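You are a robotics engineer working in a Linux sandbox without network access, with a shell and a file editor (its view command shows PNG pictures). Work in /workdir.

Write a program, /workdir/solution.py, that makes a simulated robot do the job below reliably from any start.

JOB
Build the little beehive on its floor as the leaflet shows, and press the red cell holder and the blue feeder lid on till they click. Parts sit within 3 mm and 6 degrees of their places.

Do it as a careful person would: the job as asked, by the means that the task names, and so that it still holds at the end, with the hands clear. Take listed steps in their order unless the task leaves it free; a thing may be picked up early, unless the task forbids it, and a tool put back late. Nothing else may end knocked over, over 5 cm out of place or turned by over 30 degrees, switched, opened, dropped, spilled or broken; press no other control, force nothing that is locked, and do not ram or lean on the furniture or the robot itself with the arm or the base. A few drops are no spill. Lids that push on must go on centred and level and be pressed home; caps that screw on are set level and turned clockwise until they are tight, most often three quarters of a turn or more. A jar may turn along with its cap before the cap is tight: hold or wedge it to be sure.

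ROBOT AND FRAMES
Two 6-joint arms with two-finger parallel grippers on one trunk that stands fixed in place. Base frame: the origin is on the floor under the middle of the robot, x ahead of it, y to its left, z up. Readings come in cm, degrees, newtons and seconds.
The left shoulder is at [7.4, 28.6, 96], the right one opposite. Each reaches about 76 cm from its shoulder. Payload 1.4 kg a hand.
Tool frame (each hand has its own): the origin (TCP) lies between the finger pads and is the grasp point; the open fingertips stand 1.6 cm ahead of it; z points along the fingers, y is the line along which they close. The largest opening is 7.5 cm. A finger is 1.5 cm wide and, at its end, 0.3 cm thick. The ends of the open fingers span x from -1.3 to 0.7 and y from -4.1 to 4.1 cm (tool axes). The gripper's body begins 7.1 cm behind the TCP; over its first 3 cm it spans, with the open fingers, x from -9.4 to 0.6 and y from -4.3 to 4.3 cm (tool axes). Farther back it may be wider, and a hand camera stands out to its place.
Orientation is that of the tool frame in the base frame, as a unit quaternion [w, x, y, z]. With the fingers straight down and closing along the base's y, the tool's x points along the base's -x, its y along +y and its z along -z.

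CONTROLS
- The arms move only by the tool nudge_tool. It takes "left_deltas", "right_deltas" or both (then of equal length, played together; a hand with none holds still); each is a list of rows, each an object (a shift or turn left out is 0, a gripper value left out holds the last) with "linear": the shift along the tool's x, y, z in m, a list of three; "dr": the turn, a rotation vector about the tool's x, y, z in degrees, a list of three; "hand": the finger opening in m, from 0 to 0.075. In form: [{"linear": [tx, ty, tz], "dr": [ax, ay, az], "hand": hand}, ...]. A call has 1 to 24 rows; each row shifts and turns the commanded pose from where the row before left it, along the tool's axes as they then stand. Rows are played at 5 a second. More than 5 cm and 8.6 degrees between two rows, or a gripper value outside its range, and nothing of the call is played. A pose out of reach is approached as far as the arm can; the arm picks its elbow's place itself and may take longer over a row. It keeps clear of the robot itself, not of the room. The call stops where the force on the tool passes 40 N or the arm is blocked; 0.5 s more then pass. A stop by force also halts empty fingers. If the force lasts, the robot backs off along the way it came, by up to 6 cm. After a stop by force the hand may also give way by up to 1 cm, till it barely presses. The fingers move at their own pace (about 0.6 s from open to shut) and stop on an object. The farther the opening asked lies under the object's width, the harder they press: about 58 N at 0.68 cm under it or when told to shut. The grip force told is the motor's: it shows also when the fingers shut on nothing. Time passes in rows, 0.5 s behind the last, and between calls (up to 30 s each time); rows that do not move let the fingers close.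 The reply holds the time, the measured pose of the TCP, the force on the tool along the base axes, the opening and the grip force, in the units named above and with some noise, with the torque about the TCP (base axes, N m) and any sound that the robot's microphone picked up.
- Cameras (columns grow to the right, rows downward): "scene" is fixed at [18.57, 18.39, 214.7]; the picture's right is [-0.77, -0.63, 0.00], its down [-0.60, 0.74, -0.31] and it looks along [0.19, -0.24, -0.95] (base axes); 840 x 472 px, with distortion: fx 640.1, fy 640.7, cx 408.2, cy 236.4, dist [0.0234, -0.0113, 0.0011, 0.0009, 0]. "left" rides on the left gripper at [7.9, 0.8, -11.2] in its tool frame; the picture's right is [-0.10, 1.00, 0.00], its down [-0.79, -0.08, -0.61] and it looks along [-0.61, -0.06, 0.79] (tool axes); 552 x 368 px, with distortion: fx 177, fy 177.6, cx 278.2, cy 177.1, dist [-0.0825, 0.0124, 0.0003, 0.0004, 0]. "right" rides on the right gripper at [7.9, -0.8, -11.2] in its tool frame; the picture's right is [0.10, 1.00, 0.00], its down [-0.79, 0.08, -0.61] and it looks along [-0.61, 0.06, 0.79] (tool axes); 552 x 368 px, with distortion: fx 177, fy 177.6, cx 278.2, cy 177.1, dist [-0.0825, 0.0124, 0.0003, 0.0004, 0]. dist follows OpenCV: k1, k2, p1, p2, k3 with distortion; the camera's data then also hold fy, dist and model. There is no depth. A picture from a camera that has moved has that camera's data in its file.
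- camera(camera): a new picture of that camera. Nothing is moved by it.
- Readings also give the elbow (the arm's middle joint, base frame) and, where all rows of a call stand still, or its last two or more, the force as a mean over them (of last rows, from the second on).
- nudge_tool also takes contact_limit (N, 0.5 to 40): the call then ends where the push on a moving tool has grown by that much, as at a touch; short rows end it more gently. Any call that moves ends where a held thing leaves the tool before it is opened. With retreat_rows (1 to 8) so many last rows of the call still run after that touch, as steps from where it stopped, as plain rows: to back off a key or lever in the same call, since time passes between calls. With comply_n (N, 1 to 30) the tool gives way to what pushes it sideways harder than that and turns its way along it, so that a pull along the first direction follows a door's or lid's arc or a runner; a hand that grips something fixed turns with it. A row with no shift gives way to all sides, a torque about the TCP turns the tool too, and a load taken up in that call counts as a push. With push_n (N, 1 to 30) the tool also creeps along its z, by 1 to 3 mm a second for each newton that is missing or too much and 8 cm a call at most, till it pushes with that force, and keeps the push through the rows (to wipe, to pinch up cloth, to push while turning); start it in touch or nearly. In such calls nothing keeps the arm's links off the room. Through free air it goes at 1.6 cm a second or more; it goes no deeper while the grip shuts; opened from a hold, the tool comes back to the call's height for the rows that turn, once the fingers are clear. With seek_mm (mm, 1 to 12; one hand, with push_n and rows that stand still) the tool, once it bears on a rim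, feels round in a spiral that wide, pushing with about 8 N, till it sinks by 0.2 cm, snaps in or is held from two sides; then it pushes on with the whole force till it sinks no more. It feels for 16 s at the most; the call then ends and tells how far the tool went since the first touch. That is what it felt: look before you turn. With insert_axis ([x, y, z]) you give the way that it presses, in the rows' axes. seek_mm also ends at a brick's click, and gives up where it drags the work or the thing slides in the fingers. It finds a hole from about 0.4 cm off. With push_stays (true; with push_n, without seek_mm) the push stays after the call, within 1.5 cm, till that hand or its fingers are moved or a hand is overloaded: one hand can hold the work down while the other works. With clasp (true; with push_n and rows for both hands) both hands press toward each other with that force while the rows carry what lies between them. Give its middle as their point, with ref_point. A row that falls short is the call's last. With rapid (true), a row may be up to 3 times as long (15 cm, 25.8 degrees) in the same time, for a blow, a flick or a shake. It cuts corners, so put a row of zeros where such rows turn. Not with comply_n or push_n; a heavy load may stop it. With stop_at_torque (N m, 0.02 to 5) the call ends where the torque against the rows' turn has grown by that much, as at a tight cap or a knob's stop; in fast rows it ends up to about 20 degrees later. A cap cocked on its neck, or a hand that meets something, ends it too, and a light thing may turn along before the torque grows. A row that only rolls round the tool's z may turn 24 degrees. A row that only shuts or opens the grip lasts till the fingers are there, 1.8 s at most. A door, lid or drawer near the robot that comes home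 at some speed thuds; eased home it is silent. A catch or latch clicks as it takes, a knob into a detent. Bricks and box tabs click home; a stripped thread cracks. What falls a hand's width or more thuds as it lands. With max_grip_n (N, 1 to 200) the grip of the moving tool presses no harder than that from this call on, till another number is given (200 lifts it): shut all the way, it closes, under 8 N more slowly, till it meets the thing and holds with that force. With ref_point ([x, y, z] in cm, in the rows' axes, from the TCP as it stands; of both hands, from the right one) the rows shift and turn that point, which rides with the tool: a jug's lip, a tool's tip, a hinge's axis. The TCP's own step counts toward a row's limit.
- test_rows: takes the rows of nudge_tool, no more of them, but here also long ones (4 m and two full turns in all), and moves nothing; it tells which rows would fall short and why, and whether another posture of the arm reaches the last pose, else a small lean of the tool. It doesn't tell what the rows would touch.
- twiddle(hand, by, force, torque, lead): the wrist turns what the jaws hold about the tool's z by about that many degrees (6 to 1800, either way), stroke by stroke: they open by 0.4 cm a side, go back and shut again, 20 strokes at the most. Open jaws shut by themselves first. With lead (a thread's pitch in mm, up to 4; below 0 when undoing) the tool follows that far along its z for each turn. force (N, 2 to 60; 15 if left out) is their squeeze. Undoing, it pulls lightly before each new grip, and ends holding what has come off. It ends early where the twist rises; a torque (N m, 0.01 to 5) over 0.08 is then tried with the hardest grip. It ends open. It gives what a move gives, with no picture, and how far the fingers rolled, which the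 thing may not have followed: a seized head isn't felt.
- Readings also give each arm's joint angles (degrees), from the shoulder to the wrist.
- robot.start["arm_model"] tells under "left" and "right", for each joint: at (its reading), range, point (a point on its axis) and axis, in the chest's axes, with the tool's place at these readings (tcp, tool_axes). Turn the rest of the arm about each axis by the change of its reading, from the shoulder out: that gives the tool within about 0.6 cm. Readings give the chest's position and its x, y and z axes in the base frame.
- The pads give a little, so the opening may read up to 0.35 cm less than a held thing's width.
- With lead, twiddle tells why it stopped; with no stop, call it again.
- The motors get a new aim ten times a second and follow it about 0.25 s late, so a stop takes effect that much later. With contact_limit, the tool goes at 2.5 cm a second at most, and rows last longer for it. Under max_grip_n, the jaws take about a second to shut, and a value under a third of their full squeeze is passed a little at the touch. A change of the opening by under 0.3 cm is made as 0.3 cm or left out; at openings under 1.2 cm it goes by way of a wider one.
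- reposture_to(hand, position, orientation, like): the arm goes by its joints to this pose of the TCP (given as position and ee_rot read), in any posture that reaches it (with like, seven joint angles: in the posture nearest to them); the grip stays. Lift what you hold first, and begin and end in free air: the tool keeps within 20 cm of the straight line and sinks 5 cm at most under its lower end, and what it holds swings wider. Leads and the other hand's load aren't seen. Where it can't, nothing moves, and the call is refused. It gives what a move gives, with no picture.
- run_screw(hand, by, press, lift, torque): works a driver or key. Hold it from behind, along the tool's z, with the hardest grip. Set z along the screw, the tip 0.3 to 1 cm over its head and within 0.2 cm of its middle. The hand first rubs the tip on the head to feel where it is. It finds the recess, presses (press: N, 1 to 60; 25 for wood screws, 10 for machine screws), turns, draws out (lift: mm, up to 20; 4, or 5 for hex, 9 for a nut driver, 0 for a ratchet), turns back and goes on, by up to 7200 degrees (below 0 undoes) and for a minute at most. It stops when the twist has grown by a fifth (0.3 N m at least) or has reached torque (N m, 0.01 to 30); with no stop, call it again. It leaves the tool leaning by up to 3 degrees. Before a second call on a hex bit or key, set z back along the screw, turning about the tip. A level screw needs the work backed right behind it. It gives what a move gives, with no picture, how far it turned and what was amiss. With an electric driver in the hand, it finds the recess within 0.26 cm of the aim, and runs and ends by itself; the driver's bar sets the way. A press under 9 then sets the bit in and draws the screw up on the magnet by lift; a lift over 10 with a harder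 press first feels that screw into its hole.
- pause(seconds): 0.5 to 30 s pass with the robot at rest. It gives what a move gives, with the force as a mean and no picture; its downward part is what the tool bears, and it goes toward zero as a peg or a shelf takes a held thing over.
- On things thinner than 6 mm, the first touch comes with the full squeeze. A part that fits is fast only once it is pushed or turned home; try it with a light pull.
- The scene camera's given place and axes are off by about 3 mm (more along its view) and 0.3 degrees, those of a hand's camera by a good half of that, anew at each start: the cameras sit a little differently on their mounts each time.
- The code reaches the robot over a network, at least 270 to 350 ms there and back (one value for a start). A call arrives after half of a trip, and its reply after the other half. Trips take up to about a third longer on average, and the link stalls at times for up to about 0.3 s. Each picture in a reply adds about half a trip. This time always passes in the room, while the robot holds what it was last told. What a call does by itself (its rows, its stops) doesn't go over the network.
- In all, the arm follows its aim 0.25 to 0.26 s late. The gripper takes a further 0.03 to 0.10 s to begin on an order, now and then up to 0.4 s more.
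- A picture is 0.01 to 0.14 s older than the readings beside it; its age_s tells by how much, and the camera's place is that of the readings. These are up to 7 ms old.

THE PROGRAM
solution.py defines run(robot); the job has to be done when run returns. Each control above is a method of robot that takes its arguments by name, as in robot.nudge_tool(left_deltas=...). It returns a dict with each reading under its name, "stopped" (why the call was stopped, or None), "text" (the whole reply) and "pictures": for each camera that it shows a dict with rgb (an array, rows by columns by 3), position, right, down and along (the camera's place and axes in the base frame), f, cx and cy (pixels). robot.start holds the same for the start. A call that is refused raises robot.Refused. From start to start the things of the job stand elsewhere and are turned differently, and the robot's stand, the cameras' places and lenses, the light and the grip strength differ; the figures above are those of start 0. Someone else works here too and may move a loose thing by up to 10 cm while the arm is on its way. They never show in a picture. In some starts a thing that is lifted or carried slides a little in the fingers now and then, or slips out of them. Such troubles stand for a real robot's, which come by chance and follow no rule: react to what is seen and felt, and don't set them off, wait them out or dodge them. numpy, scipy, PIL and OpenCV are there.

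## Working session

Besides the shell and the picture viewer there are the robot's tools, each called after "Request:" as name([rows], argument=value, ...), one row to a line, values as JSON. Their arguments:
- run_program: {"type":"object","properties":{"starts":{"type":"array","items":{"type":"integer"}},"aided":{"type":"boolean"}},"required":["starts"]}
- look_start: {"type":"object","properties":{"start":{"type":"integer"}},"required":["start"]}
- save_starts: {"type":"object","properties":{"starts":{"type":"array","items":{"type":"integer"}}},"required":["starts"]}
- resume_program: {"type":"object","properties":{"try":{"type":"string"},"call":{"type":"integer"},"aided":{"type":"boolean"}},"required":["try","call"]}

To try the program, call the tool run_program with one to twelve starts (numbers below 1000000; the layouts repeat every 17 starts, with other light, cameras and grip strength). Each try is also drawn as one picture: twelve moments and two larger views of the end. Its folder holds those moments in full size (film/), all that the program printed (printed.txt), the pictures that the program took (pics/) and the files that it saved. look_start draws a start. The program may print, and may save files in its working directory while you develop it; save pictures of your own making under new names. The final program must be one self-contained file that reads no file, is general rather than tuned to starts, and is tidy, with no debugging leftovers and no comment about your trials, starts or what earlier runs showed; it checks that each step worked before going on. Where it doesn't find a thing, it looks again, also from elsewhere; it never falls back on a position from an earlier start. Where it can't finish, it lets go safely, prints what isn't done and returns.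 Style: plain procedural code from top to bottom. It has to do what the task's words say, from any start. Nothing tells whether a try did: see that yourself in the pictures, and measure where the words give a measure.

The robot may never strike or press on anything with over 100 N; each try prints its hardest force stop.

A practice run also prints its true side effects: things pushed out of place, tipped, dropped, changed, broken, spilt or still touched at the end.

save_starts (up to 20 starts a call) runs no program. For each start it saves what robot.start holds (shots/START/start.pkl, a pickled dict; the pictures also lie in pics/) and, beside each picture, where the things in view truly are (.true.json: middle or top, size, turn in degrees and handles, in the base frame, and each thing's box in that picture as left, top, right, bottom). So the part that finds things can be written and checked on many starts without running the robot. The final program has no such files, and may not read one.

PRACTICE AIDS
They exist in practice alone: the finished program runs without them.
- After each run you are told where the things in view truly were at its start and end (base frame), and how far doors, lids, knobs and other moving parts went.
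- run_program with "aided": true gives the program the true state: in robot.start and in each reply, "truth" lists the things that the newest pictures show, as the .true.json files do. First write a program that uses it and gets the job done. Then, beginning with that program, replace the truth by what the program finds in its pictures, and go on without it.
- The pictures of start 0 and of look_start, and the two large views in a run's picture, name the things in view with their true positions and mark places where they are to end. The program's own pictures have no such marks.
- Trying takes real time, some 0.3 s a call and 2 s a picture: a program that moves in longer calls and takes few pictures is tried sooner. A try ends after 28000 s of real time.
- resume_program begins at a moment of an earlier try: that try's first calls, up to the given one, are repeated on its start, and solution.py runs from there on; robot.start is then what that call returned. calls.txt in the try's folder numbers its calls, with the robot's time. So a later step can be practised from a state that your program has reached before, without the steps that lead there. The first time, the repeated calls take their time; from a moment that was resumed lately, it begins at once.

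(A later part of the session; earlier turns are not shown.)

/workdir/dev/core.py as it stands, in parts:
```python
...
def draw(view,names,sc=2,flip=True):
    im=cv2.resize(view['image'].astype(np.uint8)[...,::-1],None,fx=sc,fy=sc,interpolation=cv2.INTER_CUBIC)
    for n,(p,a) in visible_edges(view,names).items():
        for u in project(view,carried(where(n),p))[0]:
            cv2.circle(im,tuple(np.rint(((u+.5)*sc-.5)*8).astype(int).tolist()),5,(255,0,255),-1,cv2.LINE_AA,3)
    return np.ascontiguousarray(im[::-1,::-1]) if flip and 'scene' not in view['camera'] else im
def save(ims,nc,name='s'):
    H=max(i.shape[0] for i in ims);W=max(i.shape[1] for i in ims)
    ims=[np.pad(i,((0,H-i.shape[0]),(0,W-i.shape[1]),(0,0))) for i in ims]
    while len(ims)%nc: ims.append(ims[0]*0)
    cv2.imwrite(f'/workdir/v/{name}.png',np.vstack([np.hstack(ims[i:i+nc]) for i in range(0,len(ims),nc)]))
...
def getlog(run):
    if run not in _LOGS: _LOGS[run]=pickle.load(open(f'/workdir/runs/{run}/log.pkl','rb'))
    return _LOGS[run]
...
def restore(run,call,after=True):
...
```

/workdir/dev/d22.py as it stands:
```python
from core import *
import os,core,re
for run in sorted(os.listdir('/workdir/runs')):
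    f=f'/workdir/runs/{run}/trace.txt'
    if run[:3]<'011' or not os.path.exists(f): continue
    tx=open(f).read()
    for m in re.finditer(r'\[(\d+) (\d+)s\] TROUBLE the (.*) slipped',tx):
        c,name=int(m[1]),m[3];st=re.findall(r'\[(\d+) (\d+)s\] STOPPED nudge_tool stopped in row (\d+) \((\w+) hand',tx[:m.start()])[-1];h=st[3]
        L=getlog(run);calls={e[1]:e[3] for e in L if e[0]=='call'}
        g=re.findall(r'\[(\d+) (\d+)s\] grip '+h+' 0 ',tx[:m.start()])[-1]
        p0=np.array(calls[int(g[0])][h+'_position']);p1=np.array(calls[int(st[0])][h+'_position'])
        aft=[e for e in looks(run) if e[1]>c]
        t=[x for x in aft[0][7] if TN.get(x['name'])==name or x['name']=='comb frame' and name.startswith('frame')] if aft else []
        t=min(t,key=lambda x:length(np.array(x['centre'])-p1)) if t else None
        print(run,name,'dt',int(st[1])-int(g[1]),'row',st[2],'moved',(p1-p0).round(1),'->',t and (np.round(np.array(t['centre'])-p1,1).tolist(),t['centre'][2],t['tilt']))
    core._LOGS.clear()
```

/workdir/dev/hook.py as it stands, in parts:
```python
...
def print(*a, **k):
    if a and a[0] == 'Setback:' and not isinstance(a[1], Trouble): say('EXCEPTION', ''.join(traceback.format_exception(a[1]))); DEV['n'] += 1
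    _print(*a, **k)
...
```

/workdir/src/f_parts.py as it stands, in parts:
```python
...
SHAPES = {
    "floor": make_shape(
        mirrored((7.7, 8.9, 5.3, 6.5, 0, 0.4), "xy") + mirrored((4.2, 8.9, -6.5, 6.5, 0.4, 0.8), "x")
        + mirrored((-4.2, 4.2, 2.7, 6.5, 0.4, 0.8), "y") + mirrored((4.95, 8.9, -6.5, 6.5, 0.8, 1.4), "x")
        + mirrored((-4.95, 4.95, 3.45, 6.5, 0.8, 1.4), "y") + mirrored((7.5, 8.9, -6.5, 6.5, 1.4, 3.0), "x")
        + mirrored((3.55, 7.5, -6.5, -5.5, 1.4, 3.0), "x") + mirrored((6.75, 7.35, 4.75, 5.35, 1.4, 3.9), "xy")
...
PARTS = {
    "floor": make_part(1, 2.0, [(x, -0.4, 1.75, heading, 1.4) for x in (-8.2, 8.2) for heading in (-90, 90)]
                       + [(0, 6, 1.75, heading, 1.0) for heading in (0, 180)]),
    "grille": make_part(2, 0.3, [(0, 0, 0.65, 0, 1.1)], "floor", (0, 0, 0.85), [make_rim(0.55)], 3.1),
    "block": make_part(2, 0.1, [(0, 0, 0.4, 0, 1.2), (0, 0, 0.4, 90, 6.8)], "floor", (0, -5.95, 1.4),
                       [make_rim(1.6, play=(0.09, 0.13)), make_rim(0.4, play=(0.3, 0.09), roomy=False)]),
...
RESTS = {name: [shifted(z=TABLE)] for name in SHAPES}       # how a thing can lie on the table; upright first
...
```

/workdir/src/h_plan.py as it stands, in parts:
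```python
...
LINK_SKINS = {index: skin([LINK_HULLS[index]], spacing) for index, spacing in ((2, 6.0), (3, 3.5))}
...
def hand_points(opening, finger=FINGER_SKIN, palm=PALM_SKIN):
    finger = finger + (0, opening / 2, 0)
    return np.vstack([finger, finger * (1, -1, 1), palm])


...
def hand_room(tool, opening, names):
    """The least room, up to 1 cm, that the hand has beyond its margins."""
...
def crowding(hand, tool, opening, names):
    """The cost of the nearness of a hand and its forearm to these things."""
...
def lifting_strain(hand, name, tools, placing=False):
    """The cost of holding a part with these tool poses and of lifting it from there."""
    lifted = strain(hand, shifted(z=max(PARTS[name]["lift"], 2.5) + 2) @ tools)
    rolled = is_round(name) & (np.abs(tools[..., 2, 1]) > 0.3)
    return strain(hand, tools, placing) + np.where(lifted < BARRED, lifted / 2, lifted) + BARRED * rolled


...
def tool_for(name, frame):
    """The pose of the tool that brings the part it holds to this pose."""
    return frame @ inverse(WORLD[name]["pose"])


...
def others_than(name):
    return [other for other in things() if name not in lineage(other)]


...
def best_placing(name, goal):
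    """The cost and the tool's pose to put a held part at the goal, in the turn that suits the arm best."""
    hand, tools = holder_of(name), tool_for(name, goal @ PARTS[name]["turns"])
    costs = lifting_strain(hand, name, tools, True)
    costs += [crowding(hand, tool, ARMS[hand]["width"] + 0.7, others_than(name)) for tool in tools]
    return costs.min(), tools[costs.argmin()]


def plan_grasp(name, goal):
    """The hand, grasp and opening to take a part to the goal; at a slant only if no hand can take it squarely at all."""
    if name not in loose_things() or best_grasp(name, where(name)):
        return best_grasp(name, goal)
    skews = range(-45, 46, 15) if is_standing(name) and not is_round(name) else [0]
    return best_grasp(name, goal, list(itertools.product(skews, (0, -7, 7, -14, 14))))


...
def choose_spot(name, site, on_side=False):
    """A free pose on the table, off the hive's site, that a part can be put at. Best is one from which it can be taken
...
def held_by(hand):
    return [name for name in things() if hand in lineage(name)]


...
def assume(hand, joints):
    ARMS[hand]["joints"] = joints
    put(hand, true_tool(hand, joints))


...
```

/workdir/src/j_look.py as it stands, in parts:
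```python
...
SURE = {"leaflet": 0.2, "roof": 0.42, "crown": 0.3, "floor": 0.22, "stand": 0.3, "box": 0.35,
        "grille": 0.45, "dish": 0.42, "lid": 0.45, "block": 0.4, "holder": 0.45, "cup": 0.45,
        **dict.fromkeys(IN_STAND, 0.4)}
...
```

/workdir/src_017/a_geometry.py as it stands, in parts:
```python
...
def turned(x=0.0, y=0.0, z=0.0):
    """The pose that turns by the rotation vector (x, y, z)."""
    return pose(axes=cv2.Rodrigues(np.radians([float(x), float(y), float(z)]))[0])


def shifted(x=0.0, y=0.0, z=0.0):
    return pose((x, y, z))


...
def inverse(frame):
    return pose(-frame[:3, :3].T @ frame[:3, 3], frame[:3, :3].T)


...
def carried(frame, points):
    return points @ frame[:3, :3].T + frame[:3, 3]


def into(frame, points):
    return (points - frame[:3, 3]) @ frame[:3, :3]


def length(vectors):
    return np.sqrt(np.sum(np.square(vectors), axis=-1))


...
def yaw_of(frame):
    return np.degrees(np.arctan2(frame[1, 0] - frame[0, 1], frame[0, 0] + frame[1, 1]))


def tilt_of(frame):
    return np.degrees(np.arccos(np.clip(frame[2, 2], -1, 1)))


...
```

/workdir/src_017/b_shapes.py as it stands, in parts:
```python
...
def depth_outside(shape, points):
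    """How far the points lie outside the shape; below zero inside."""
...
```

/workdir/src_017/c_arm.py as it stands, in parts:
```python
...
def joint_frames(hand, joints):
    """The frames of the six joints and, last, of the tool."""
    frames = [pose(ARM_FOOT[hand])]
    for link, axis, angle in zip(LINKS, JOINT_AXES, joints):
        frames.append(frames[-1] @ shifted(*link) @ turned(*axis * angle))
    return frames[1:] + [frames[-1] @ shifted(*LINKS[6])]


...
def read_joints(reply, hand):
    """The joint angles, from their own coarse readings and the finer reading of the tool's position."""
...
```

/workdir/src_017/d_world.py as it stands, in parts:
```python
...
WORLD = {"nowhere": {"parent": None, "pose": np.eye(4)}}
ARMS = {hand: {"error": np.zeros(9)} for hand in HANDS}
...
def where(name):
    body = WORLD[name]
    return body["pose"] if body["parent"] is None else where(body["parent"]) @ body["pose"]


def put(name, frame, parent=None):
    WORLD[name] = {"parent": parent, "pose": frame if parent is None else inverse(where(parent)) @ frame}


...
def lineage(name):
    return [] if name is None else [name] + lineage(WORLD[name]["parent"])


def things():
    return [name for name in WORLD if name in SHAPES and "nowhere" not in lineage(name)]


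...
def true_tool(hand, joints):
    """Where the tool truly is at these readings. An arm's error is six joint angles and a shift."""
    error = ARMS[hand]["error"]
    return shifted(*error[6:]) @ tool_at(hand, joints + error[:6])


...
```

```bash
cd /workdir && for s in 4 1 9; do echo "== $s"; grep -E "DROP|RESULT|INSPECTED|TROUBLE|LAID|=== |EXCEPTION|RESYNC" runs/019_start$s/trace.txt | cut -c1-170 | grep -v "=== pick"; done
```

```text
== 4
[26 58s] DROP frame 1 table 0.0
[59 140s] INSPECTED frame 1 belief None [44.49 20.83 81.85] yaw -3 tilt 85 | truth ([41.7, -19.7, 76.2], -54.0, 64)
[63 153s] TROUBLE the frame 1 isn't where it was expected
[76 184s] INSPECTED frame 1 belief None [ 42.19 -18.01  74.97] yaw 123 tilt 79 | truth ([41.7, -19.7, 76.2], -54.0, 64)
[101 248s] TROUBLE the right hand is blocked
[127 317s] === set_down frame 1 None
[133 329s] INSPECTED frame 1 belief None [ 41.92 -14.19  74.73] yaw -179 tilt 88 | truth ([42.3, -15.2, 74.7], 0.0, 88)
[162 406s] === set_down frame 1 None
[168 417s] TROUBLE the frame 1 isn't where it was expected
[168 417s] RESULT table frame 1 belief nowhere [30.35 30.24 77.8 ] yaw 43 tilt 0 | truth ([30.9, 29.3, 77.8], -137.0, 0)
[178 444s] DROP holder side 114.7
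[189 469s] === set_down holder None
[205 501s] INSPECTED holder belief None [ 43.9  -11.7   74.97] yaw -31 tilt 0 | truth ([44.2, -12.7, 75.0], 76.0, 0)
[211 517s] INSPECTED dish belief None [ 34.54 -15.43  75.5 ] yaw -35 tilt 0 | truth ([34.8, -16.3, 75.5], -138.0, 0)
[211 517s] RESULT side holder belief None [ 43.94 -11.68  74.97] yaw -31 tilt 0 | truth ([44.2, -12.7, 75.0], 76.0, 0)
[211 517s] TROUBLE there is no room for the cup
[227 558s] INSPECTED cup belief None [46.15  5.29 74.94] yaw -4 tilt 0 | truth ([46.6, 4.2, 74.9], 171.0, 0)
[227 558s] RESULT flip cup belief None [46.15  5.29 74.94] yaw -4 tilt 0 | truth ([46.6, 4.2, 74.9], 171.0, 0)
[239 590s] DROP dummy crown 0.5
[258 640s] INSPECTED dummy belief None [35.41  1.99 74.7 ] yaw -109 tilt 88 | truth ([35.5, 1.3, 75.3], -109.0, 90)
[281 708s] TROUBLE the right hand is blocked
[307 773s] === set_down dummy None
[313 785s] TROUBLE the dummy isn't where it was expected
[336 841s] INSPECTED dummy belief None [29.48 -8.61 74.7 ] yaw -4 tilt 88 | truth ([29.8, -9.5, 75.9], -16.0, 73)
[336 841s] TROUBLE there is no room for the dummy
[336 841s] RESULT crown dummy belief None [29.48 -8.61 74.7 ] yaw -4 tilt 88 | truth ([29.8, -9.5, 75.9], -16.0, 73)
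[345 866s] DROP block side 11.8
[369 930s] INSPECTED block belief None [39.47 -8.27 74.6 ] yaw -126 tilt 90 | truth ([39.8, -9.2, 74.6], 54.0, 90)
[378 957s] TROUBLE the block isn't where it was expected
[394 990s] INSPECTED block belief None [39.44 -8.27 74.6 ] yaw -126 tilt 90 | truth ([39.8, -9.2, 74.6], 54.0, 90)
[402 1016s] TROUBLE the block isn't where it was expected
[417 1047s] INSPECTED block belief None [39.43 -8.26 74.6 ] yaw -126 tilt 90 | truth ([39.8, -9.2, 74.6], 54.0, 90)
[426 1075s] TROUBLE the block isn't where it was expected
[426 1075s] RESULT side block belief None [39.33 -8.2  74.6 ] yaw -127 tilt 90 | truth ([39.8, -9.2, 74.6], 54.0, 90)
[436 1099s] DROP dish roof 332.2
[449 1131s] === set_down dish None
[465 1168s] INSPECTED block belief None [39.42 -8.22 74.6 ] yaw -126 tilt 90 | truth ([39.8, -9.2, 74.6], 54.0, 90)
[480 1213s] RESYNC right
[487 1231s] TROUBLE the right hand is blocked
[505 1278s] TROUBLE the right hand is blocked
[548 1375s] === set_down block None
[555 1390s] INSPECTED dish belief None [72.83 54.12 76.34] yaw -173 tilt 170 | truth ([44.6, -21.1, 75.5], -30.0, 0)
[555 1390s] TROUBLE there is no room for the dish
[555 1390s] RESULT roof dish belief None [72.83 54.12 76.34] yaw -173 tilt 170 | truth ([44.6, -21.1, 75.5], -30.0, 0)
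== 1
[26 55s] DROP dummy table 0.0
[66 144s] TROUBLE the dummy isn't where it was expected
[82 184s] INSPECTED dummy belief None [95.35 31.75 77.8 ] yaw 175 tilt 0 | truth None
[82 184s] RESULT table dummy belief None [95.35 31.75 77.8 ] yaw 175 tilt 0 | truth None
[82 184s] TROUBLE there is no room for the holder
[119 272s] INSPECTED holder belief None [46.4   3.16 74.97] yaw 6 tilt 0 | truth ([46.2, 2.9, 75.0], -39.0, 0)
[119 272s] RESULT flip holder belief None [46.4   3.16 74.97] yaw 6 tilt 0 | truth ([46.2, 2.9, 75.0], -39.0, 0)
[119 272s] EXCEPTION Traceback (most recent call last):
[156 365s] INSPECTED cup belief None [ 50.13 -25.96  74.94] yaw 0 tilt 180 | truth ([50.0, -26.2, 74.9], 16.0, 0)
[156 365s] TROUBLE there is no room for the cup
[173 406s] INSPECTED cup belief None [ 50.13 -25.95  74.94] yaw 0 tilt 180 | truth ([50.0, -26.2, 74.9], 16.0, 0)
[173 406s] TROUBLE there is no room for the cup
[190 449s] INSPECTED cup belief None [ 50.16 -25.96  74.94] yaw -18 tilt 0 | truth ([50.0, -26.2, 74.9], 16.0, 0)
[196 468s] INSPECTED dummy belief None [ 54.23 -45.09  74.7 ] yaw -88 tilt 88 | truth None
[196 468s] TROUBLE there is no room for the dummy
[196 468s] RESULT side cup belief None [ 50.15 -25.98  74.94] yaw -18 tilt 0 | truth ([50.0, -26.2, 74.9], 16.0, 0)
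[208 498s] DROP frame 2 box 148.0
[220 525s] === set_down frame 2 None
[235 558s] TROUBLE the dummy isn't where it was expected
[257 612s] INSPECTED dummy belief None [ 50.89 -34.46  77.8 ] yaw 34 tilt 0 | truth None
[261 620s] TROUBLE the frame 2 isn't where it was expected
[275 657s] INSPECTED frame 2 belief None [96.27 48.77 80.05] yaw 1 tilt 3 | truth ([40.1, -19.6, 79.0], -88.0, 0)
[275 657s] TROUBLE there is no room for the frame 2
[275 657s] RESULT box frame 2 belief None [96.27 48.77 80.05] yaw 1 tilt 3 | truth ([40.1, -19.6, 79.0], -88.0, 0)
[284 680s] DROP dish side 12.0
[307 741s] INSPECTED dish belief None [38.68 -8.98 75.5 ] yaw 0 tilt 180 | truth ([38.5, -9.3, 75.5], -124.0, 180)
[329 801s] === set_down dish None
[336 816s] INSPECTED dish belief None [77.92 57.78 77.  ] yaw 82 tilt 90 | truth ([38.1, 38.0, 77.0], 0.0, 90)
[336 816s] TROUBLE there is no room for the dish
[352 858s] INSPECTED dummy belief None [ 82.33 -43.31  74.7 ] yaw -98 tilt 88 | truth None
[352 858s] TROUBLE there is no room for the dummy
[388 947s] INSPECTED frame 2 belief None [94.61 38.53 79.49] yaw 171 tilt 4 | truth ([40.1, -19.6, 79.0], -88.0, 0)
[388 947s] TROUBLE there is no room for the frame 2
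[388 947s] RESULT side dish belief None [36.25  1.64 75.5 ] yaw -9 tilt 0 | truth ([38.1, 38.0, 77.0], 0.0, 90)
[399 975s] DROP lid crown 0.0
[422 1028s] INSPECTED frame 2 belief None [96.54 44.88 79.79] yaw -2 tilt 5 | truth ([40.1, -19.6, 79.0], -88.0, 0)
[422 1028s] TROUBLE there is no room for the frame 2
[433 1057s] INSPECTED frame 2 belief None [95.88 38.82 79.92] yaw 169 tilt 4 | truth ([40.1, -19.6, 79.0], -88.0, 0)
[433 1057s] TROUBLE there is no room for the frame 2
[444 1085s] INSPECTED frame 2 belief None [96.6  44.57 79.96] yaw -3 tilt 5 | truth ([40.1, -19.6, 79.0], -88.0, 0)
[444 1085s] TROUBLE there is no room for the frame 2
[444 1085s] RESULT crown lid belief None [39.97 18.16 76.13] yaw 0 tilt 10 | truth ([39.4, 18.1, 76.6], 136.0, 23)
[454 1112s] DROP block roof 285.6
[465 1138s] === set_down block None
[476 1161s] INSPECTED frame 2 belief None [94.4  46.88 80.35] yaw 176 tilt 12 | truth ([40.1, -19.6, 79.0], -88.0, 0)
[476 1161s] TROUBLE there is no room for the frame 2
[487 1190s] TROUBLE the frame 2 isn't where it was expected
[498 1217s] INSPECTED frame 2 belief None [ 61.5  -15.12  75.96] yaw -78 tilt 85 | truth ([40.1, -19.6, 79.0], -88.0, 0)
[498 1217s] TROUBLE there is no room for the frame 2
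[498 1217s] RESULT roof block belief None [41.86 33.81 74.77] yaw 180 tilt 0 | truth ([41.6, 33.5, 74.8], 180.0, 0)
== 9
[28 63s] DROP frame 4 table 0.7
[45 101s] INSPECTED frame 4 belief None [35.54 11.5  75.18] yaw 86 tilt 90 | truth ([38.5, -26.5, 79.0], -88.0, 0)
[54 130s] TROUBLE the left hand is blocked
[68 161s] INSPECTED frame 4 belief None [ 38.68 -11.34  77.72] yaw 16 tilt 6 | truth ([38.5, -26.5, 79.0], -88.0, 0)
[71 172s] TROUBLE the frame 4 isn't where it was expected
[85 206s] INSPECTED frame 4 belief None [39.07 11.37 75.37] yaw -83 tilt 90 | truth ([38.5, -26.5, 79.0], -88.0, 0)
[98 242s] TROUBLE the fingers missed the frame 4
[98 242s] RESULT table frame 4 belief None [41.11 12.88 72.93] yaw -64 tilt 94 | truth ([38.5, -26.5, 79.0], -88.0, 0)
[110 267s] DROP block side 224.7
[124 300s] === set_down block None
[138 328s] TROUBLE the frame 4 isn't where it was expected
[159 380s] INSPECTED frame 4 belief None [42.57 34.33 77.8 ] yaw 170 tilt 0 | truth ([38.5, -26.5, 79.0], -88.0, 0)
[161 380s] INSPECTED block belief None [35.86 -9.91 74.78] yaw 90 tilt 0 | truth ([35.9, -10.5, 74.8], -90.0, 0)
[161 380s] RESULT side block belief None [35.86 -9.91 74.78] yaw 90 tilt 0 | truth ([35.9, -10.5, 74.8], -90.0, 0)
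[175 425s] DROP holder crown 0.8
[196 490s] INSPECTED holder belief None [32.69 12.24 76.18] yaw 180 tilt 94 | truth ([32.7, 11.7, 76.2], 89.0, 94)
[221 559s] === set_down holder None
[227 572s] INSPECTED holder belief None [41.95 29.3  75.36] yaw 91 tilt 90 | truth ([42.0, 28.8, 75.4], -1.0, 94)
[249 633s] === set_down holder None
[255 642s] INSPECTED holder belief None [67.31 40.11 74.97] yaw -38 tilt 0 | truth ([67.2, 39.6, 75.0], -62.0, 0)
[259 655s] INSPECTED frame 4 belief None [56.96 54.44 75.63] yaw -166 tilt 80 | truth ([38.5, -26.5, 79.0], -88.0, 0)
[259 655s] TROUBLE there is no room for the frame 4
[274 694s] INSPECTED frame 4 belief None [51.72 -8.98 77.42] yaw -172 tilt 81 | truth ([38.5, -26.5, 79.0], -88.0, 0)
[274 694s] TROUBLE there is no room for the frame 4
[287 726s] INSPECTED frame 4 belief None [46.56 53.82 74.73] yaw -176 tilt 88 | truth ([38.5, -26.5, 79.0], -88.0, 0)
[291 741s] TROUBLE the frame 4 isn't where it was expected
[291 741s] RESULT crown holder belief None [67.11 40.17 74.98] yaw -38 tilt 0 | truth ([67.2, 39.6, 75.0], -62.0, 0)
[303 768s] DROP frame 3 roof 836.8
[317 801s] === set_down frame 3 None
[330 831s] TROUBLE the frame 4 isn't where it was expected
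[341 860s] TROUBLE the frame 4 isn't where it was expected
[353 890s] INSPECTED frame 4 belief None [35.6  11.47 75.1 ] yaw 86 tilt 90 | truth ([38.7, -33.3, 79.0], -88.0, 0)
[362 919s] TROUBLE the left hand is blocked
[362 919s] RESULT roof frame 3 belief None [ 27.89 -33.94  77.8 ] yaw 0 tilt 0 | truth ([27.9, -34.4, 77.8], 180.0, 0)
[374 946s] DROP cup roof 386.5
[385 970s] === set_down cup None
[404 1016s] INSPECTED frame 4 belief None [89.46 31.95 79.94] yaw -176 tilt 2 | truth ([38.7, -33.3, 79.0], -88.0, 0)
[404 1016s] TROUBLE there is no room for the frame 4
[424 1066s] INSPECTED frame 4 belief None [37.26 11.97 74.42] yaw -84 tilt 90 | truth ([38.7, -33.3, 79.0], -88.0, 0)
[424 1066s] TROUBLE there is no room for the frame 4
[437 1098s] INSPECTED frame 4 belief None [41.23 36.56 77.5 ] yaw -9 tilt 5 | truth ([38.7, -33.3, 79.0], -88.0, 0)
[440 1108s] TROUBLE the frame 4 isn't where it was expected
[440 1108s] RESULT roof cup belief None [ 56.53 -38.02  74.93] yaw -0 tilt 0 | truth ([56.6, -38.4, 74.9], 133.0, 0)
[440 1108s] TROUBLE there is no room for the dish
[454 1142s] INSPECTED frame 4 belief None [35.71 11.14 75.41] yaw 92 tilt 90 | truth ([38.7, -33.3, 79.0], -88.0, 0)
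[464 1175s] TROUBLE the left hand is blocked
[478 1207s] TROUBLE the frame 4 isn't where it was expected
[490 1237s] TROUBLE the frame 4 isn't where it was expected
[490 1237s] RESULT flip dish belief None [ 29.9  -14.14  75.5 ] yaw 20 tilt 0 | truth ([29.9, -14.6, 75.5], -111.0, 0)
[501 1266s] DROP grille side 232.1
[514 1297s] === set_down grille None
[527 1323s] INSPECTED frame 4 belief None [35.99 11.45 74.71] yaw -83 tilt 89 | truth ([38.7, -33.3, 79.0], -88.0, 0)
[537 1352s] TROUBLE the fingers missed the frame 4
[551 1382s] INSPECTED frame 4 belief None [35.62 11.33 75.79] yaw 101 tilt 82 | truth ([38.7, -33.3, 79.0], -88.0, 0)
[561 1415s] TROUBLE the left hand is blocked
[575 1446s] TROUBLE the frame 4 isn't where it was expected
[575 1446s] RESULT side grille belief None [36.05 28.02 74.8 ] yaw -180 tilt 0 | truth ([36.1, 27.5, 74.8], 0.0, 0)
```

```bash
cd /workdir/dev && export OMP_NUM_THREADS=1 OPENBLAS_NUM_THREADS=1; python d22.py; cd ..; for r in 017_start35 017_start39 017_start45 017_start34 017_start41; do echo == $r; grep -E "TROUBLE|SKIP" runs/$r/trace.txt | cut -c1-120 | head -20; done
```

```text
012_start13 frame 1 dt 7 row 9 moved [ 0.3 -0.1  7. ] -> ([0.3, -0.6, -11.2], 79.0, 0)
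012_start6 crown dt 12 row 7 moved [-4.2 -0.5 17.1] -> ([-0.6, 1.3, -18.3], 75.2, 0)
014_start11 frame 2 dt 4 row 7 moved [-0.  -0.   3.8] -> ([0.3, 0.6, -8.7], 79.0, 0)
014_start3 crown dt 2 row 7 moved [ 0.3 -0.   3.2] -> ([1.0, 0.0, -4.4], 75.2, 0)
015_start1 holder dt 4 row 8 moved [-0.   0.   3.8] -> ([-0.5, -0.5, -5.1], 75.7, 12)
016_start11 grille dt 14 row 7 moved [14.4 35.7  6.1] -> ([-0.5, 0.2, -7.9], 74.8, 0)
017_start35 holder dt 8 row 8 moved [-0.2 -5.2 11.4] -> ([-5.0, 7.0, -11.9], 75.4, 94)
017_start35 frame 4 dt 2 row 6 moved [-0.   0.   1.3] -> ([0.7, -0.2, -4.8], 79.0, 0)
017_start39 frame 1 dt 2 row 5 moved [ 0.2 -0.   1.5] -> ([-0.2, 0.2, -5.8], 79.0, 0)
017_start39 frame 4 dt 3 row 6 moved [0.  0.  1.2] -> ([0.0, -0.1, -5.6], 79.0, 0)
017_start39 crown dt 2 row 9 moved [0.  0.1 3.3] -> ([0.3, -0.2, -5.7], 75.2, 0)
017_start39 roof dt 9 row 12 moved [-10.7   1.7  21.3] -> ([6.7, 1.5, -26.0], 77.9, 0)
017_start45 roof dt 183 row 13 moved [-14.6  -0.2  23.4] -> ([11.2, 9.8, -27.6], 77.9, 180)
== 017_start35
[83 187s] TROUBLE the holder slipped out of the fingers
[421 844s] TROUBLE the frame 4 slipped out of the fingers
[594 1184s] TROUBLE the fingers missed the holder
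[645 1282s] TROUBLE the right arm was hindered
[650 1287s] TROUBLE the holder doesn't sit right
[735 1466s] TROUBLE the right arm was hindered
[740 1471s] TROUBLE the holder doesn't sit right
[750 1488s] SKIP holder
[799 1590s] TROUBLE no hand can take the cup
[935 1879s] TROUBLE the crown isn't where it was expected
[1079 2189s] TROUBLE the crown isn't where it was expected
[1224 2521s] TROUBLE the roof won't go in
[1244 2568s] TROUBLE the floor isn't where it was expected
[1275 2630s] TROUBLE the floor can't be found
== 017_start39
[280 613s] TROUBLE the frame 1 slipped out of the fingers
[435 900s] TROUBLE the frame 4 slipped out of the fingers
[551 1122s] TROUBLE the crown isn't where it was expected
[573 1169s] TROUBLE the crown slipped out of the fingers
[807 1649s] TROUBLE the roof slipped out of the fingers
[863 1767s] TROUBLE the roof doesn't sit right
[990 2030s] TROUBLE the crown isn't where it was expected
[1034 2136s] TROUBLE the floor isn't where it was expected
[1090 2267s] TROUBLE the right hand is blocked
[1116 2326s] TROUBLE the right hand is blocked
[1142 2386s] TROUBLE the right hand is blocked
[1218 2559s] TROUBLE the roof doesn't sit right
== 017_start45
[608 1220s] TROUBLE the holder doesn't sit right
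[793 1605s] TROUBLE the roof isn't where it was expected
[813 1651s] TROUBLE the roof isn't where it was expected
[839 1714s] TROUBLE the roof isn't where it was expected
[861 1767s] TROUBLE the roof isn't where it was expected
[868 1786s] TROUBLE the roof slipped out of the fingers
[898 1832s] SKIP lost roof
== 017_start34
[396 789s] TROUBLE the frame 3 doesn't sit right
== 017_start41
[19 52s] TROUBLE the grille isn't where it was expected
[33 92s] TROUBLE the grille isn't where it was expected
[733 1458s] TROUBLE the crown isn't where it was expected
[775 1546s] TROUBLE the roof doesn't sit right
[803 1598s] TROUBLE the crown isn't where it was expected
[854 1701s] TROUBLE the roof doesn't sit right
[863 1716s] SKIP roof
```

```bash
cd /workdir && sed -n '/^\[258 /,/^\[283 /p' runs/019_start4/trace.txt | grep -v "\] plan " | cut -c1-220 | tail -32; echo; sed -n '/^\[465 /,/^\[548 /p' runs/019_start4/trace.txt | grep -v "\] plan " | cut -c1-220 | head -70
```

```text
[258 640s] look 1.0s all 0.83 l:0.38,0.7 r:0.57,1.1
[258 640s] find dummy 2 0.45 None [36.66  5.58 74.57] -109 tilt 88
[258 640s] INSPECTED dummy belief None [35.41  1.99 74.7 ] yaw -109 tilt 88 | truth ([35.5, 1.3, 75.3], -109.0, 90)
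[260 651s] travel right [32. 48. 77. 53. -2. 50.] err [ 0.36 -0.33 -0.12  0.39 -0.3   0.73]
[261 651s] look 0.5s all 0.85 r:0.36,0.5 | dummy n173 s0.72 c0.78 e0.72 d0.20,0.5
[262 655s]    creep r  ask [ 0.33 -0.43 -2.61] got [ 0.26 -0.48 -2.81] dq [-0.49  3.47  0.   -2.45  0.36 -1.41] err [0.14 0.21 0.05 0.01 0.42 0.31]
[263 655s] look 0.3s all 0.80 r:0.15,0.1 | dummy n152 s0.70 c0.77 e0.70 d0.06,0.3
[264 658s]    creep r  ask [ 0.16  0.13 -1.9 ] got [ 0.19  0.18 -1.7 ] dq [ 0.    2.51  0.   -2.33  0.    0.42] err [ 0.03 -0.32  0.08  0.01 -0.01  0.09]
[265 660s] grip right 0 0.88 56.5
[266 663s]    creep r  ask [0.11 0.07 3.47] got [-0.04 -0.03  3.29] dq [ 0.   -4.61  0.    3.5   0.    0.  ] err [-0.04  0.33 -0.11  0.33 -0.09 -0.01]
[267 663s] look 0.3s all 0.87 r:0.05,0.1 | dummy n144 s0.92 c0.76 e0.91 d0.92,1.8
[267 663s] === pick dummy None
[269 671s] travel left [ 15. -32. 110.  78.   0.   0.] err [-0.51 -0.44 -0.3  -0.68  0.01 -0.1 ]
[273 688s] travel right [ 60.  50. 111. -72. -32. -92.] err [-0.15 -0.86 -0.43  1.08  0.29  0.06]
[274 688s] look 0.3s all 0.79 r:0.68,1.3 | dummy n144 s0.89 c0.91 e0.87 d0.14,0.5
[275 692s]    creep r  ask [ 0.11  0.18 -3.26] got [ 0.28  0.22 -2.71] dq [ 0.    6.94 -1.81 -6.38  0.    1.34] err [-0.15 -0.39 -0.27  0.2  -0.09 -0.73]
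[276 694s]    creep r  ask [-0.19  0.02 -2.37] got [-0.06  0.07 -0.12] dq [ 0.    4.03 -1.2  -2.43 -0.61  0.79] err [-0.05 -0.74 -0.24 -3.16  0.11 -0.49]
[277 697s]    creep r  ask [ 0.   -0.   -2.33] got [ 0.04 -0.08 -0.05] dq [0.   1.24 0.   2.48 0.   0.65] err [-0.1  -0.98 -0.01 -3.   -0.1  -0.55]
[278 700s]    creep r  ask [-0.1   0.15 -3.45] got [ 0.2   0.26 -0.06] dq [ 0.    3.04 -0.96  2.24 -0.55  0.48] err [-0.12 -0.75 -1.12 -4.65  0.25 -0.48]
[279 703s]    creep r  ask [-0.25 -0.04 -3.41] got [-0.07 -0.18 -0.07] dq [ 0.    0.87  0.98  4.59 -0.67  0.57] err [-0.19 -0.65 -0.74 -5.36  0.09 -0.56]
[280 706s]    creep r  ask [-0.18  0.15 -3.33] got [-0.37 -0.22 -0.06] dq [0.55 0.   1.38 6.17 1.23 0.  ] err [-0.15 -0.38 -0.13 -6.78 -0.44 -0.6 ]
[281 708s]    creep r  ask [ 0.2   0.34 -3.32] got [ 0.02 -0.04  0.  ] dq [0.   0.55 0.   6.6  0.   0.81] err [-0.09 -0.43 -0.05 -6.91 -0.21 -0.31]
[281 708s] TROUBLE the right hand is blocked
[282 710s] bear 0 [0.0, 0.0, 0.2] [ 21.17  35.51 106.32]
[283 712s] bear 0 [0.7, 0.2, -0.1] [31.82 25.02 88.72]

[465 1168s] look 1.1s all 0.80 l:0.55,1.3 r:0.28,0.6
[465 1168s] find block 2 0.83 None [40.05 -8.67 74.6 ] -126 tilt 90
[465 1168s] INSPECTED block belief None [39.42 -8.22 74.6 ] yaw -126 tilt 90 | truth ([39.8, -9.2, 74.6], 54.0, 90)
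[467 1182s] travel left [ 15. -32. 110.  78.   0.   0.] err [-0.91 -0.38  0.   -0.83 -0.19 -0.3 ]
[469 1188s] travel right [ 48.  33. 110.  29.  47.  79.] err [-0.31 -0.89  0.82 -0.3  -0.87 -0.66]
[470 1188s] look 0.4s all 0.78 r:0.12,0.4 | block n81 s0.95 c0.60 e0.92 d0.02,0.1
[471 1191s]    creep r  ask [ 0.23  0.35 -2.34] got [ 0.26  0.44 -2.31] dq [ 0.32  4.14  0.   -3.73  0.62  1.18] err [-0.08 -0.16  0.02 -0.22 -0.37 -0.19]
[472 1191s] look 0.3s all 0.69 r:0.09,0.1 | block n80 s0.61 c0.11 e0.45 d0.04,0.4
[472 1191s] look BOLD2.5 0.3s all 0.71 r:0.10,0.2 | block n80 s0.61 c0.11 e0.45 d0.04,0.9
[472 1191s] look BOLD5 0.3s all 0.71 r:0.10,0.2 | block n80 s0.61 c0.11 e0.45 d0.05,1.4
[473 1195s]    creep r  ask [-0.04 -0.04 -2.17] got [-0.02 -0.04 -2.25] dq [ 0.    3.61  0.   -2.85  0.    0.  ] err [-0.03  0.09  0.08 -0.26 -0.03  0.  ]
[474 1197s] grip right 0 6.73 56.0
[475 1200s]    creep r  ask [0.11 0.12 3.47] got [0.3  0.21 3.62] dq [ 0.   -5.79  0.    4.97  0.    0.  ] err [-0.11 -0.19 -0.04 -0.33  0.01 -0.11]
[476 1200s] look 0.3s all 0.73 r:0.10,0.1 | block n66 s0.94 c0.59 e0.90 d0.19,2.6
[476 1200s] === pick block None
[480 1213s] RESYNC right
[480 1213s] travel right [ -1.  55.  87.  70. -31.  34.] err [ 0.2  -4.94 -2.65  8.7   0.92  1.78]
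[481 1213s] look 0.5s all 0.77 r:0.60,0.5 | block n64 s1.00 c0.86 e0.95 d0.06,1.9
[482 1217s]    creep r  ask [-0.7  -0.05 -2.74] got [-0.24 -0.02 -0.34] dq [ 0.    0.    5.66 -8.08  0.   -1.17] err [-0.07 -2.86 -1.42  3.28 -0.1   0.97]
[483 1220s]    creep r  ask [-0.43 -0.02 -2.58] got [-0.17  0.02 -0.01] dq [ 0.46  4.05  0.   -2.25  0.74 -1.75] err [-0.15 -3.04 -1.2   3.84 -0.34  0.86]
[484 1222s]    creep r  ask [-0.28 -0.02 -2.59] got [-0.05 -0.02 -0.04] dq [ 0.    2.44  2.11 -4.76  0.   -0.5 ] err [-0.02 -2.46 -1.95  4.64 -0.01  0.3 ]
[485 1225s]    creep r  ask [-0.23  0.   -2.57] got [-0.09 -0.   -0.03] dq [ 0.    2.34  2.16 -4.89  0.    0.  ] err [-0.01 -2.77 -1.49  4.28 -0.01  0.  ]
[486 1228s]    creep r  ask [-0.14  0.   -2.55] got [-0.01 -0.02 -0.03] dq [ 0.    2.79  1.51 -4.33  0.    0.  ] err [-0.03 -3.12 -1.07  3.79  0.01 -0.01]
[487 1231s]    creep r  ask [-0.11 -0.03 -2.53] got [-0.07 -0.    0.08] dq [ 0.    4.02  0.   -2.65  0.   -0.62] err [ 0.03 -3.29 -0.89  3.94 -0.01  0.23]
[487 1231s] TROUBLE the right hand is blocked
[488 1232s] bear 0 [0.3, 0.8, 0.3] [ 21.13  35.36 106.1 ]
[489 1234s] bear 0 [2.0, -0.5, 0.8] [ 35.04 -18.91  84.74]
[490 1236s]    creep r  ask [ 0.   -0.    0.99] got [ 0.12 -0.05  1.04] dq [ 0.   -1.54  0.    1.09  0.    0.  ] err [-0.07 -0.23 -0.   -0.21  0.04 -0.01]
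[491 1239s]    creep r  ask [-0.02  0.    2.42] got [ 0.11 -0.    2.54] dq [ 0.   -2.08 -1.93  4.88  0.    0.  ] err [-0.03 -0.46  0.12 -0.36 -0.04  0.01]
[491 1239s] travel left [ 15. -32. 110.  78.   0.   0.] err [-0.96 -0.28  0.08 -0.75 -0.24 -0.39]
[493 1245s] travel right [-15. -32. 110.  78.   0.   0.] err [-0.09 -0.04 -0.85  0.71 -0.31  0.2 ]
[496 1245s] look 1.7s all 0.79 l:0.35,1.3 r:0.42,0.7 | block n71 s0.77 c0.94 e0.76 d0.04,0.3
[496 1245s] SURVEYED block belief right [ 22.08 -33.4  104.12] yaw -108 tilt 64 | truth ([22.1, -34.3, 104.0], 72.0, 64)
[496 1245s] SURVEYED dummy belief None [45.35 15.82 76.98] yaw 3 tilt 7 | truth ([29.2, -9.1, 75.5], -8.0, 74)
[496 1245s] SURVEYED dish belief None [ 44.34 -20.02  75.5 ] yaw 74 tilt 0 | truth ([44.6, -21.1, 75.5], -30.0, 0)
[499 1264s] travel right [ 52.  31. 132.  22.  39. -83.] err [-0.16 -0.39 -0.29  0.56 -0.98  0.47]
[500 1264s] look 0.5s all 0.75 r:0.56,0.3 | block n64 s0.83 c0.93 e0.81 d0.17,1.6
[501 1268s]    creep r  ask [ 0.08  0.56 -3.3 ] got [ 0.02  0.07 -1.36] dq [ 0.3   6.62  0.   -7.36 -0.87 -1.11] err [ 0.36 -2.86 -0.01  4.14  2.39  1.5 ]
[502 1270s]    creep r  ask [ 0.    0.4  -1.97] got [ 0.12  0.1  -0.08] dq [-0.36  2.9   0.   -4.16 -2.37 -1.49] err [ 0.26 -2.76 -0.06  3.65  2.31  1.29]
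[503 1273s]    creep r  ask [-0.11  0.3  -1.89] got [ 1.    0.86 -0.47] dq [-0.26  2.8   0.   -3.56 -2.31 -1.23] err [-0.34 -1.89 -0.63 -0.6   2.21  0.84]
[504 1275s]    creep r  ask [-1.12 -0.52 -1.5 ] got [-0.12 -0.04 -0.01] dq [ 0.36  2.24  0.    1.47 -2.15  0.  ] err [-0.16 -1.95 -0.36 -0.71  2.34  1.09]
[505 1278s]    creep r  ask [-0.98 -0.49 -1.48] got [ 0.03  0.03 -0.05] dq [ 0.    1.94  0.    1.38 -2.69 -1.04] err [-0.06 -1.89 -0.06 -1.47  2.55  0.95]
[505 1278s] TROUBLE the right hand is blocked
[506 1279s] bear 0 [0.0, 2.2, 0.8] [ 21.34  35.06 106.39]
[507 1281s] bear 0 [-1.6, -0.6, 4.2] [ 34.21 -16.38  78.24]
[508 1283s]    creep r  ask [0.02 0.02 1.  ] got [-0.02 -0.07  1.04] dq [ 0.   -2.11  0.    2.14  0.    0.  ] err [-0.02 -0.02  0.02  0.28  0.13  0.  ]
[509 1286s]    creep r  ask [0.13 0.17 2.44] got [0.12 0.16 2.39] dq [ 0.   -5.2   0.    4.48  0.    0.  ] err [ 0.01  0.13 -0.09  0.12 -0.02  0.  ]
[509 1286s] travel left [ 15. -32. 110.  78.   0.   0.] err [-1.58 -0.3   0.1  -0.8  -0.32 -0.39]
[512 1298s] travel right [-15. -32. 110.  78.   0.   0.] err [0.51 0.19 0.61 0.44 0.39 0.  ]
[515 1298s] look 1.2s all 0.78 l:0.03,0.1 r:0.34,0.4 | block n67 s0.79 c0.95 e0.78 d0.03,0.3
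[515 1298s] find grille 3 0.16 nowhere [31.98 -4.93 74.  ] 90 tilt 0
[517 1308s] travel left [-22. -10.  92.  80.   0.   0.] err [ 0.29  0.11  1.06 -1.05  0.61  0.6 ]
[519 1312s] travel right [ 22. -10.  92.  80.   0.   0.] err [-0.27  0.42 -0.01 -0.23  0.08  0.1 ]
[522 1312s] look 1.4s all 0.80 l:0.30,0.8 r:0.13,0.5 | block n118 s0.75 c0.90 e0.74 d0.05,1.2
[522 1312s] find grille 3 0.23 nowhere [31.98 -4.93 74.  ] 90 tilt 0
[524 1322s] travel left [-25.  22.  55.  84.   0.   0.] err [ 0.14 -0.2   0.8  -1.    0.38  0.2 ]
[526 1326s] travel right [25. 22. 55. 84.  0.  0.] err [-0.13 -0.22  0.28 -0.41  0.07  0.11]
[529 1326s] look 1.4s all 0.83 l:0.13,0.1 r:0.11,0.2 | block n120 s0.87 c0.81 e0.85 d0.02,1.3
[529 1326s] find grille 3 0.27 nowhere [31.98 -4.93 74.  ] 90 tilt 0
[531 1336s] travel left [10. 10. 70. 82.  0.  0.] err [-0.17  0.18 -0.32  0.19 -0.51 -0.8 ]
[533 1340s] travel right [-10.  10.  70.  82.   0.   0.] err [ 0.29  0.29 -0.33  0.48  0.4  -0.2 ]
[536 1340s] look 1.5s all 0.80 l:0.25,0.5 r:0.27,0.7 | block n99 s0.79 c0.95 e0.78 d0.10,1.4
[536 1340s] find grille 3 0.13 nowhere [31.98 -4.93 74.  ] 90 tilt 0
[536 1340s] SURVEYED block belief right [ 38.4  -34.68 106.08] yaw -101 tilt 54 | truth ([38.5, -35.7, 106.1], 78.0, 57)
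[536 1340s] SURVEYED dummy belief None [45.29 15.82 77.09] yaw 4 tilt 6 | truth ([30.7, -7.8, 75.5], -8.0, 74)
[536 1340s] SURVEYED grille belief nowhere [31.98 -4.93 74.8 ] yaw 90 tilt 0 | truth ([34.0, -4.7, 74.8], -91.0, 0)
[536 1340s] SURVEYED dish belief None [ 44.35 -20.03  75.5 ] yaw 74 tilt 0 | truth ([44.6, -21.1, 75.5], -30.0, 0)
[539 1358s] travel right [ 42.  45. 104.  58.  25. -43.] err [-0.19 -0.41 -0.4   0.39 -0.77  0.25]
[540 1358s] look 0.4s all 0.77 r:0.39,0.2 | block n66 s1.00 c0.94 e0.95 d0.32,5.4
[541 1362s]    creep r  ask [-0.2  -0.01 -3.31] got [-0.36 -0.23 -3.26] dq [-0.68  0.89  4.57 -9.76 -2.49 -3.24] err [-0.06 -0.13  0.43  0.09  0.13  0.04]
```

```bash
cd /workdir/dev && export OMP_NUM_THREADS=1 OPENBLAS_NUM_THREADS=1; cat > /tmp/t4.py <<'E'
import sys; sys.path.insert(0,'/workdir/dev')
from core import *
ims=[]
for c,c2 in ((274,281),(481,487),(500,505)):
    V,e=restore('019_start4',c)
    r=[x for x in getlog('019_start4') if x[0]=='call' and x[1]==c2][0][3]
    ims.append(draw(V[0],others_than('leaflet'),1))
    assume('right',read_joints(r,'right'))
    h='right';T=where(h);print(c,T[:3,3],T[:3,2],T[:3,0])
    frames=joint_frames(h,ARMS[h]['joints'])
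    fore=np.vstack([carried(frames[i],p) for i,p in LINK_SKINS.items()])
    for n in things():
        if h in lineage(n): continue
        a=depth_outside(SHAPES[n],into(where(n),carried(T,hand_points(ARMS[h]['opening'])))).min();b=depth_outside(SHAPES[n],into(where(n),fore)).min()
        l=min(depth_outside(SHAPES[n],into(where(n),carried(where(m),SHAPES[m]['points']))).min() for m in held_by(h))
        if min(a,b,l)<4: print('  ',n,where(n)[:3,3],f'hand {a:.1f} fore {b:.1f} load {l:.1f}')
    print('  low hand',carried(T,hand_points(1))[:,2].min(),'fore',fore[:,2].min(),'load',[carried(where(m),SHAPES[m]['points'])[:,2].min() for m in held_by(h)], [n for n in SURE if n not in things()])
    print([(t['name'],t['centre']) for t in e[7] if length(np.array(t['centre'][:2])-T[:2,3])<22])
save(ims,3)
E
python /tmp/t4.py
```

```text
274 [31.72 25.04 88.47] [-0.02  0.99  0.1 ] [1.   0.01 0.05]
  low hand 82.70570046619385 fore 81.64113465331675 load [np.float64(81.46310818262175)] ['frame 1']
[('comb frame', [30.9, 29.3, 77.8]), ('dummy board', [39.0, 24.7, 88.2]), ('crown board', [35.4, 11.5, 75.2]), ('feeder lid', [37.9, 31.6, 74.9]), ('float', [34.0, 42.0, 75.1])]
481 [ 35.08 -18.94  84.42] [-0.48  0.46 -0.75] [-0.53  0.53  0.66]
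   stand [ 36.15 -34.33  74.  ] hand 1.0 fore 8.1 load 4.8
   box [ 55.9  -33.53  74.  ] hand 4.2 fore 3.8 load 17.4
   frame 3 [ 36.32 -30.93  75.2 ] hand 0.5 fore 7.8 load 9.1
   frame 4 [ 36.5  -27.54  75.2 ] hand 0.2 fore 7.7 load 5.7
  low hand 82.9497628356131 fore 86.70964345934581 load [np.float64(82.1910977868637)] ['frame 1']
[('floor grille', [32.5, -5.5, 74.8]), ('entrance block', [35.0, -18.9, 83.5]), ('comb frame', [36.7, -28.5, 79.0]), ('comb frame', [36.5, -32.2, 79.0]), ('comb frame', [36.1, -38.7, 79.0]), ('dummy board', [29.2, -9.1, 75.5]), ('feeder dish', [44.6, -21.1, 75.5]), ('queen cell holder', [44.2, -12.7, 75.0]), ('frame stand', [36.3, -35.3, 78.1])]
500 [ 34.12 -16.53  78.03] [ 0.5  -0.44 -0.75] [ 0.49 -0.57  0.66]
   grille [31.96 -4.85 74.  ] hand 2.4 fore 8.5 load 5.7
  low hand 76.32836772178105 fore 84.0708339525678 load [np.float64(75.67904109823479)] ['frame 1']
[('floor grille', [32.5, -5.5, 74.8]), ('entrance block', [34.3, -19.3, 78.6]), ('comb frame', [36.4, -28.4, 79.0]), ('comb frame', [36.4, -32.2, 79.0]), ('dummy board', [29.2, -9.1, 75.5]), ('feeder dish', [44.6, -21.1, 75.5]), ('queen cell holder', [44.2, -12.7, 75.0]), ('frame stand', [36.2, -35.3, 78.1])]
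```

View /workdir/v/s.png

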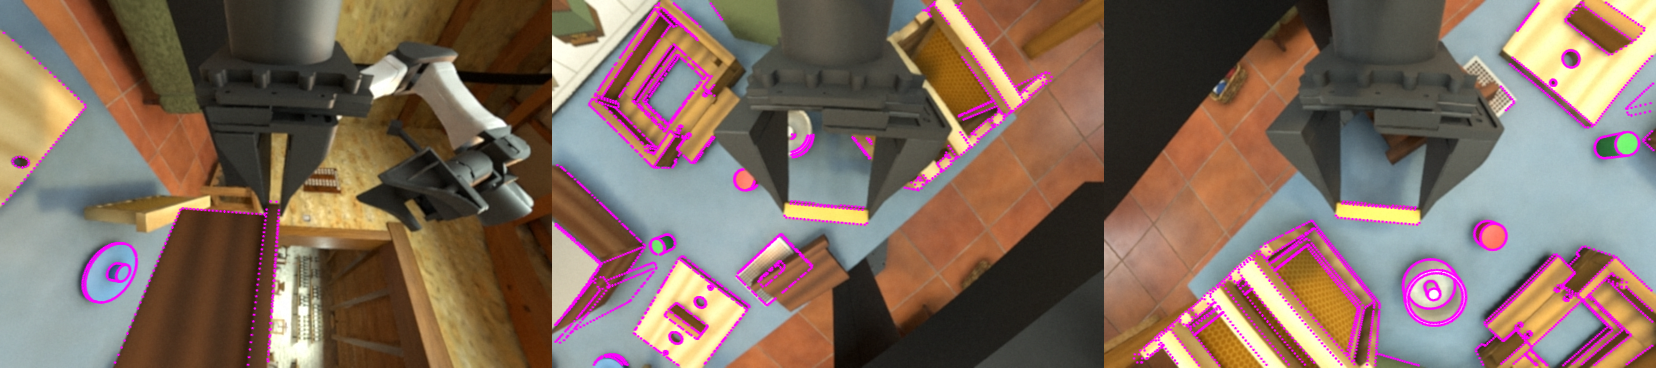

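```bash
cd /workdir/dev && export OMP_NUM_THREADS=1 OPENBLAS_NUM_THREADS=1; cat > /tmp/t5.py <<'E'
import sys; sys.path.insert(0,'/workdir/dev')
from core import *
V,e=restore('019_start4',465)
put('block',shifted(40.05,-8.67,74.6)@turned(z=-126)@RESTS['block'][1]@shifted(*-RESTS['block'][1][:3,3]@RESTS['block'][1][:3,:3]))
V,e=restore('019_start4',470)
spot=choose_spot('block',where('floor'));print(spot[:3,3],yaw_of(spot),tilt_of(spot))
p=plan_grasp('block',spot);print(p['cost'],p['hand'])
V,e=restore('019_start4',476)
print(best_placing('block',spot))
tool=best_placing('block',spot)[1]
for z in (0,1,2,3,4,5,6,8): print(z,hand_room(shifted(z=z)@tool,7.5,others_than('block')),crowding('right',shifted(z=z)@tool,7.5,others_than('block')))
print(true_tool('right',np.array([-1,55,87,70,-31,34.]))[:3,3])
E
python /tmp/t5.py
```

```text
[ 34. -18.  74.] 45.0 0.0
21.576310682356073 right
(np.float64(100.16689247469783), array([[ -0.52,   0.71,  -0.48,  34.97],
       [  0.52,   0.71,   0.48, -18.98],
       [  0.68,  -0.  ,  -0.73,  76.23],
       [  0.  ,   0.  ,   0.  ,   1.  ]]))
0 -1.4292067751431698 100.0
1 -1.4292014107008528 100.0
2 -1.3650973506143957 100.0
3 -1.3651027150567137 100.0
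4 -1.3651080794990316 100.0
5 -1.3651134439413486 100.0
6 -1.3651188083836665 100.0
8 -1.2348704627317 100.0
[ 35.11 -19.09  79.81]
```

```bash
cd /workdir/dev && export OMP_NUM_THREADS=1 OPENBLAS_NUM_THREADS=1; cat >> /tmp/t5.py <<'E'
act=WORLD['block']['pose']
V,e=restore('019_start4',470)
print('planned in hand\n',inverse(p['square']),'\nactual\n',act)
for t in PARTS['block']['turns']:
    tool=spot@t@p['square'];print(tool[:3,3],tool[:3,2],hand_room(tool,7.5,others_than('block')),lifting_strain('right','block',tool,True))
V,e=restore('019_start4',476)
for t in PARTS['block']['turns']:
    tool=tool_for('block',spot@t);print(tool[:3,3],tool[:3,2],hand_room(tool,7.5,others_than('block')),lifting_strain('right','block',tool,True))
E
python /tmp/t5.py | tail -16
```

```text
8 -1.2348704627317 100.0
[ 35.11 -19.09  79.81]
planned in hand
 [[-0.   -0.77  0.64 -0.31]
 [-1.   -0.   -0.    0.  ]
 [ 0.   -0.64 -0.77  2.52]
 [ 0.    0.    0.    1.  ]] 
actual
 [[-0.   -0.73  0.68 -0.5 ]
 [-1.    0.   -0.    0.01]
 [ 0.   -0.68 -0.73  2.58]
 [ 0.    0.    0.    1.  ]]
[ 33.03 -17.03  76.13] [ 0.45 -0.45 -0.77] -0.06607439428403872 3.0996161701718803
[ 34.97 -18.97  76.13] [-0.45  0.45 -0.77] -1.389999162301107 0.1270627358353455
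[ 33.03 -17.02  76.23] [ 0.48 -0.48 -0.73] -0.24451987221846927 3.2615570198319572
[ 34.97 -18.98  76.23] [-0.48  0.48 -0.73] -1.4292067751431698 0.16689247469782634
```

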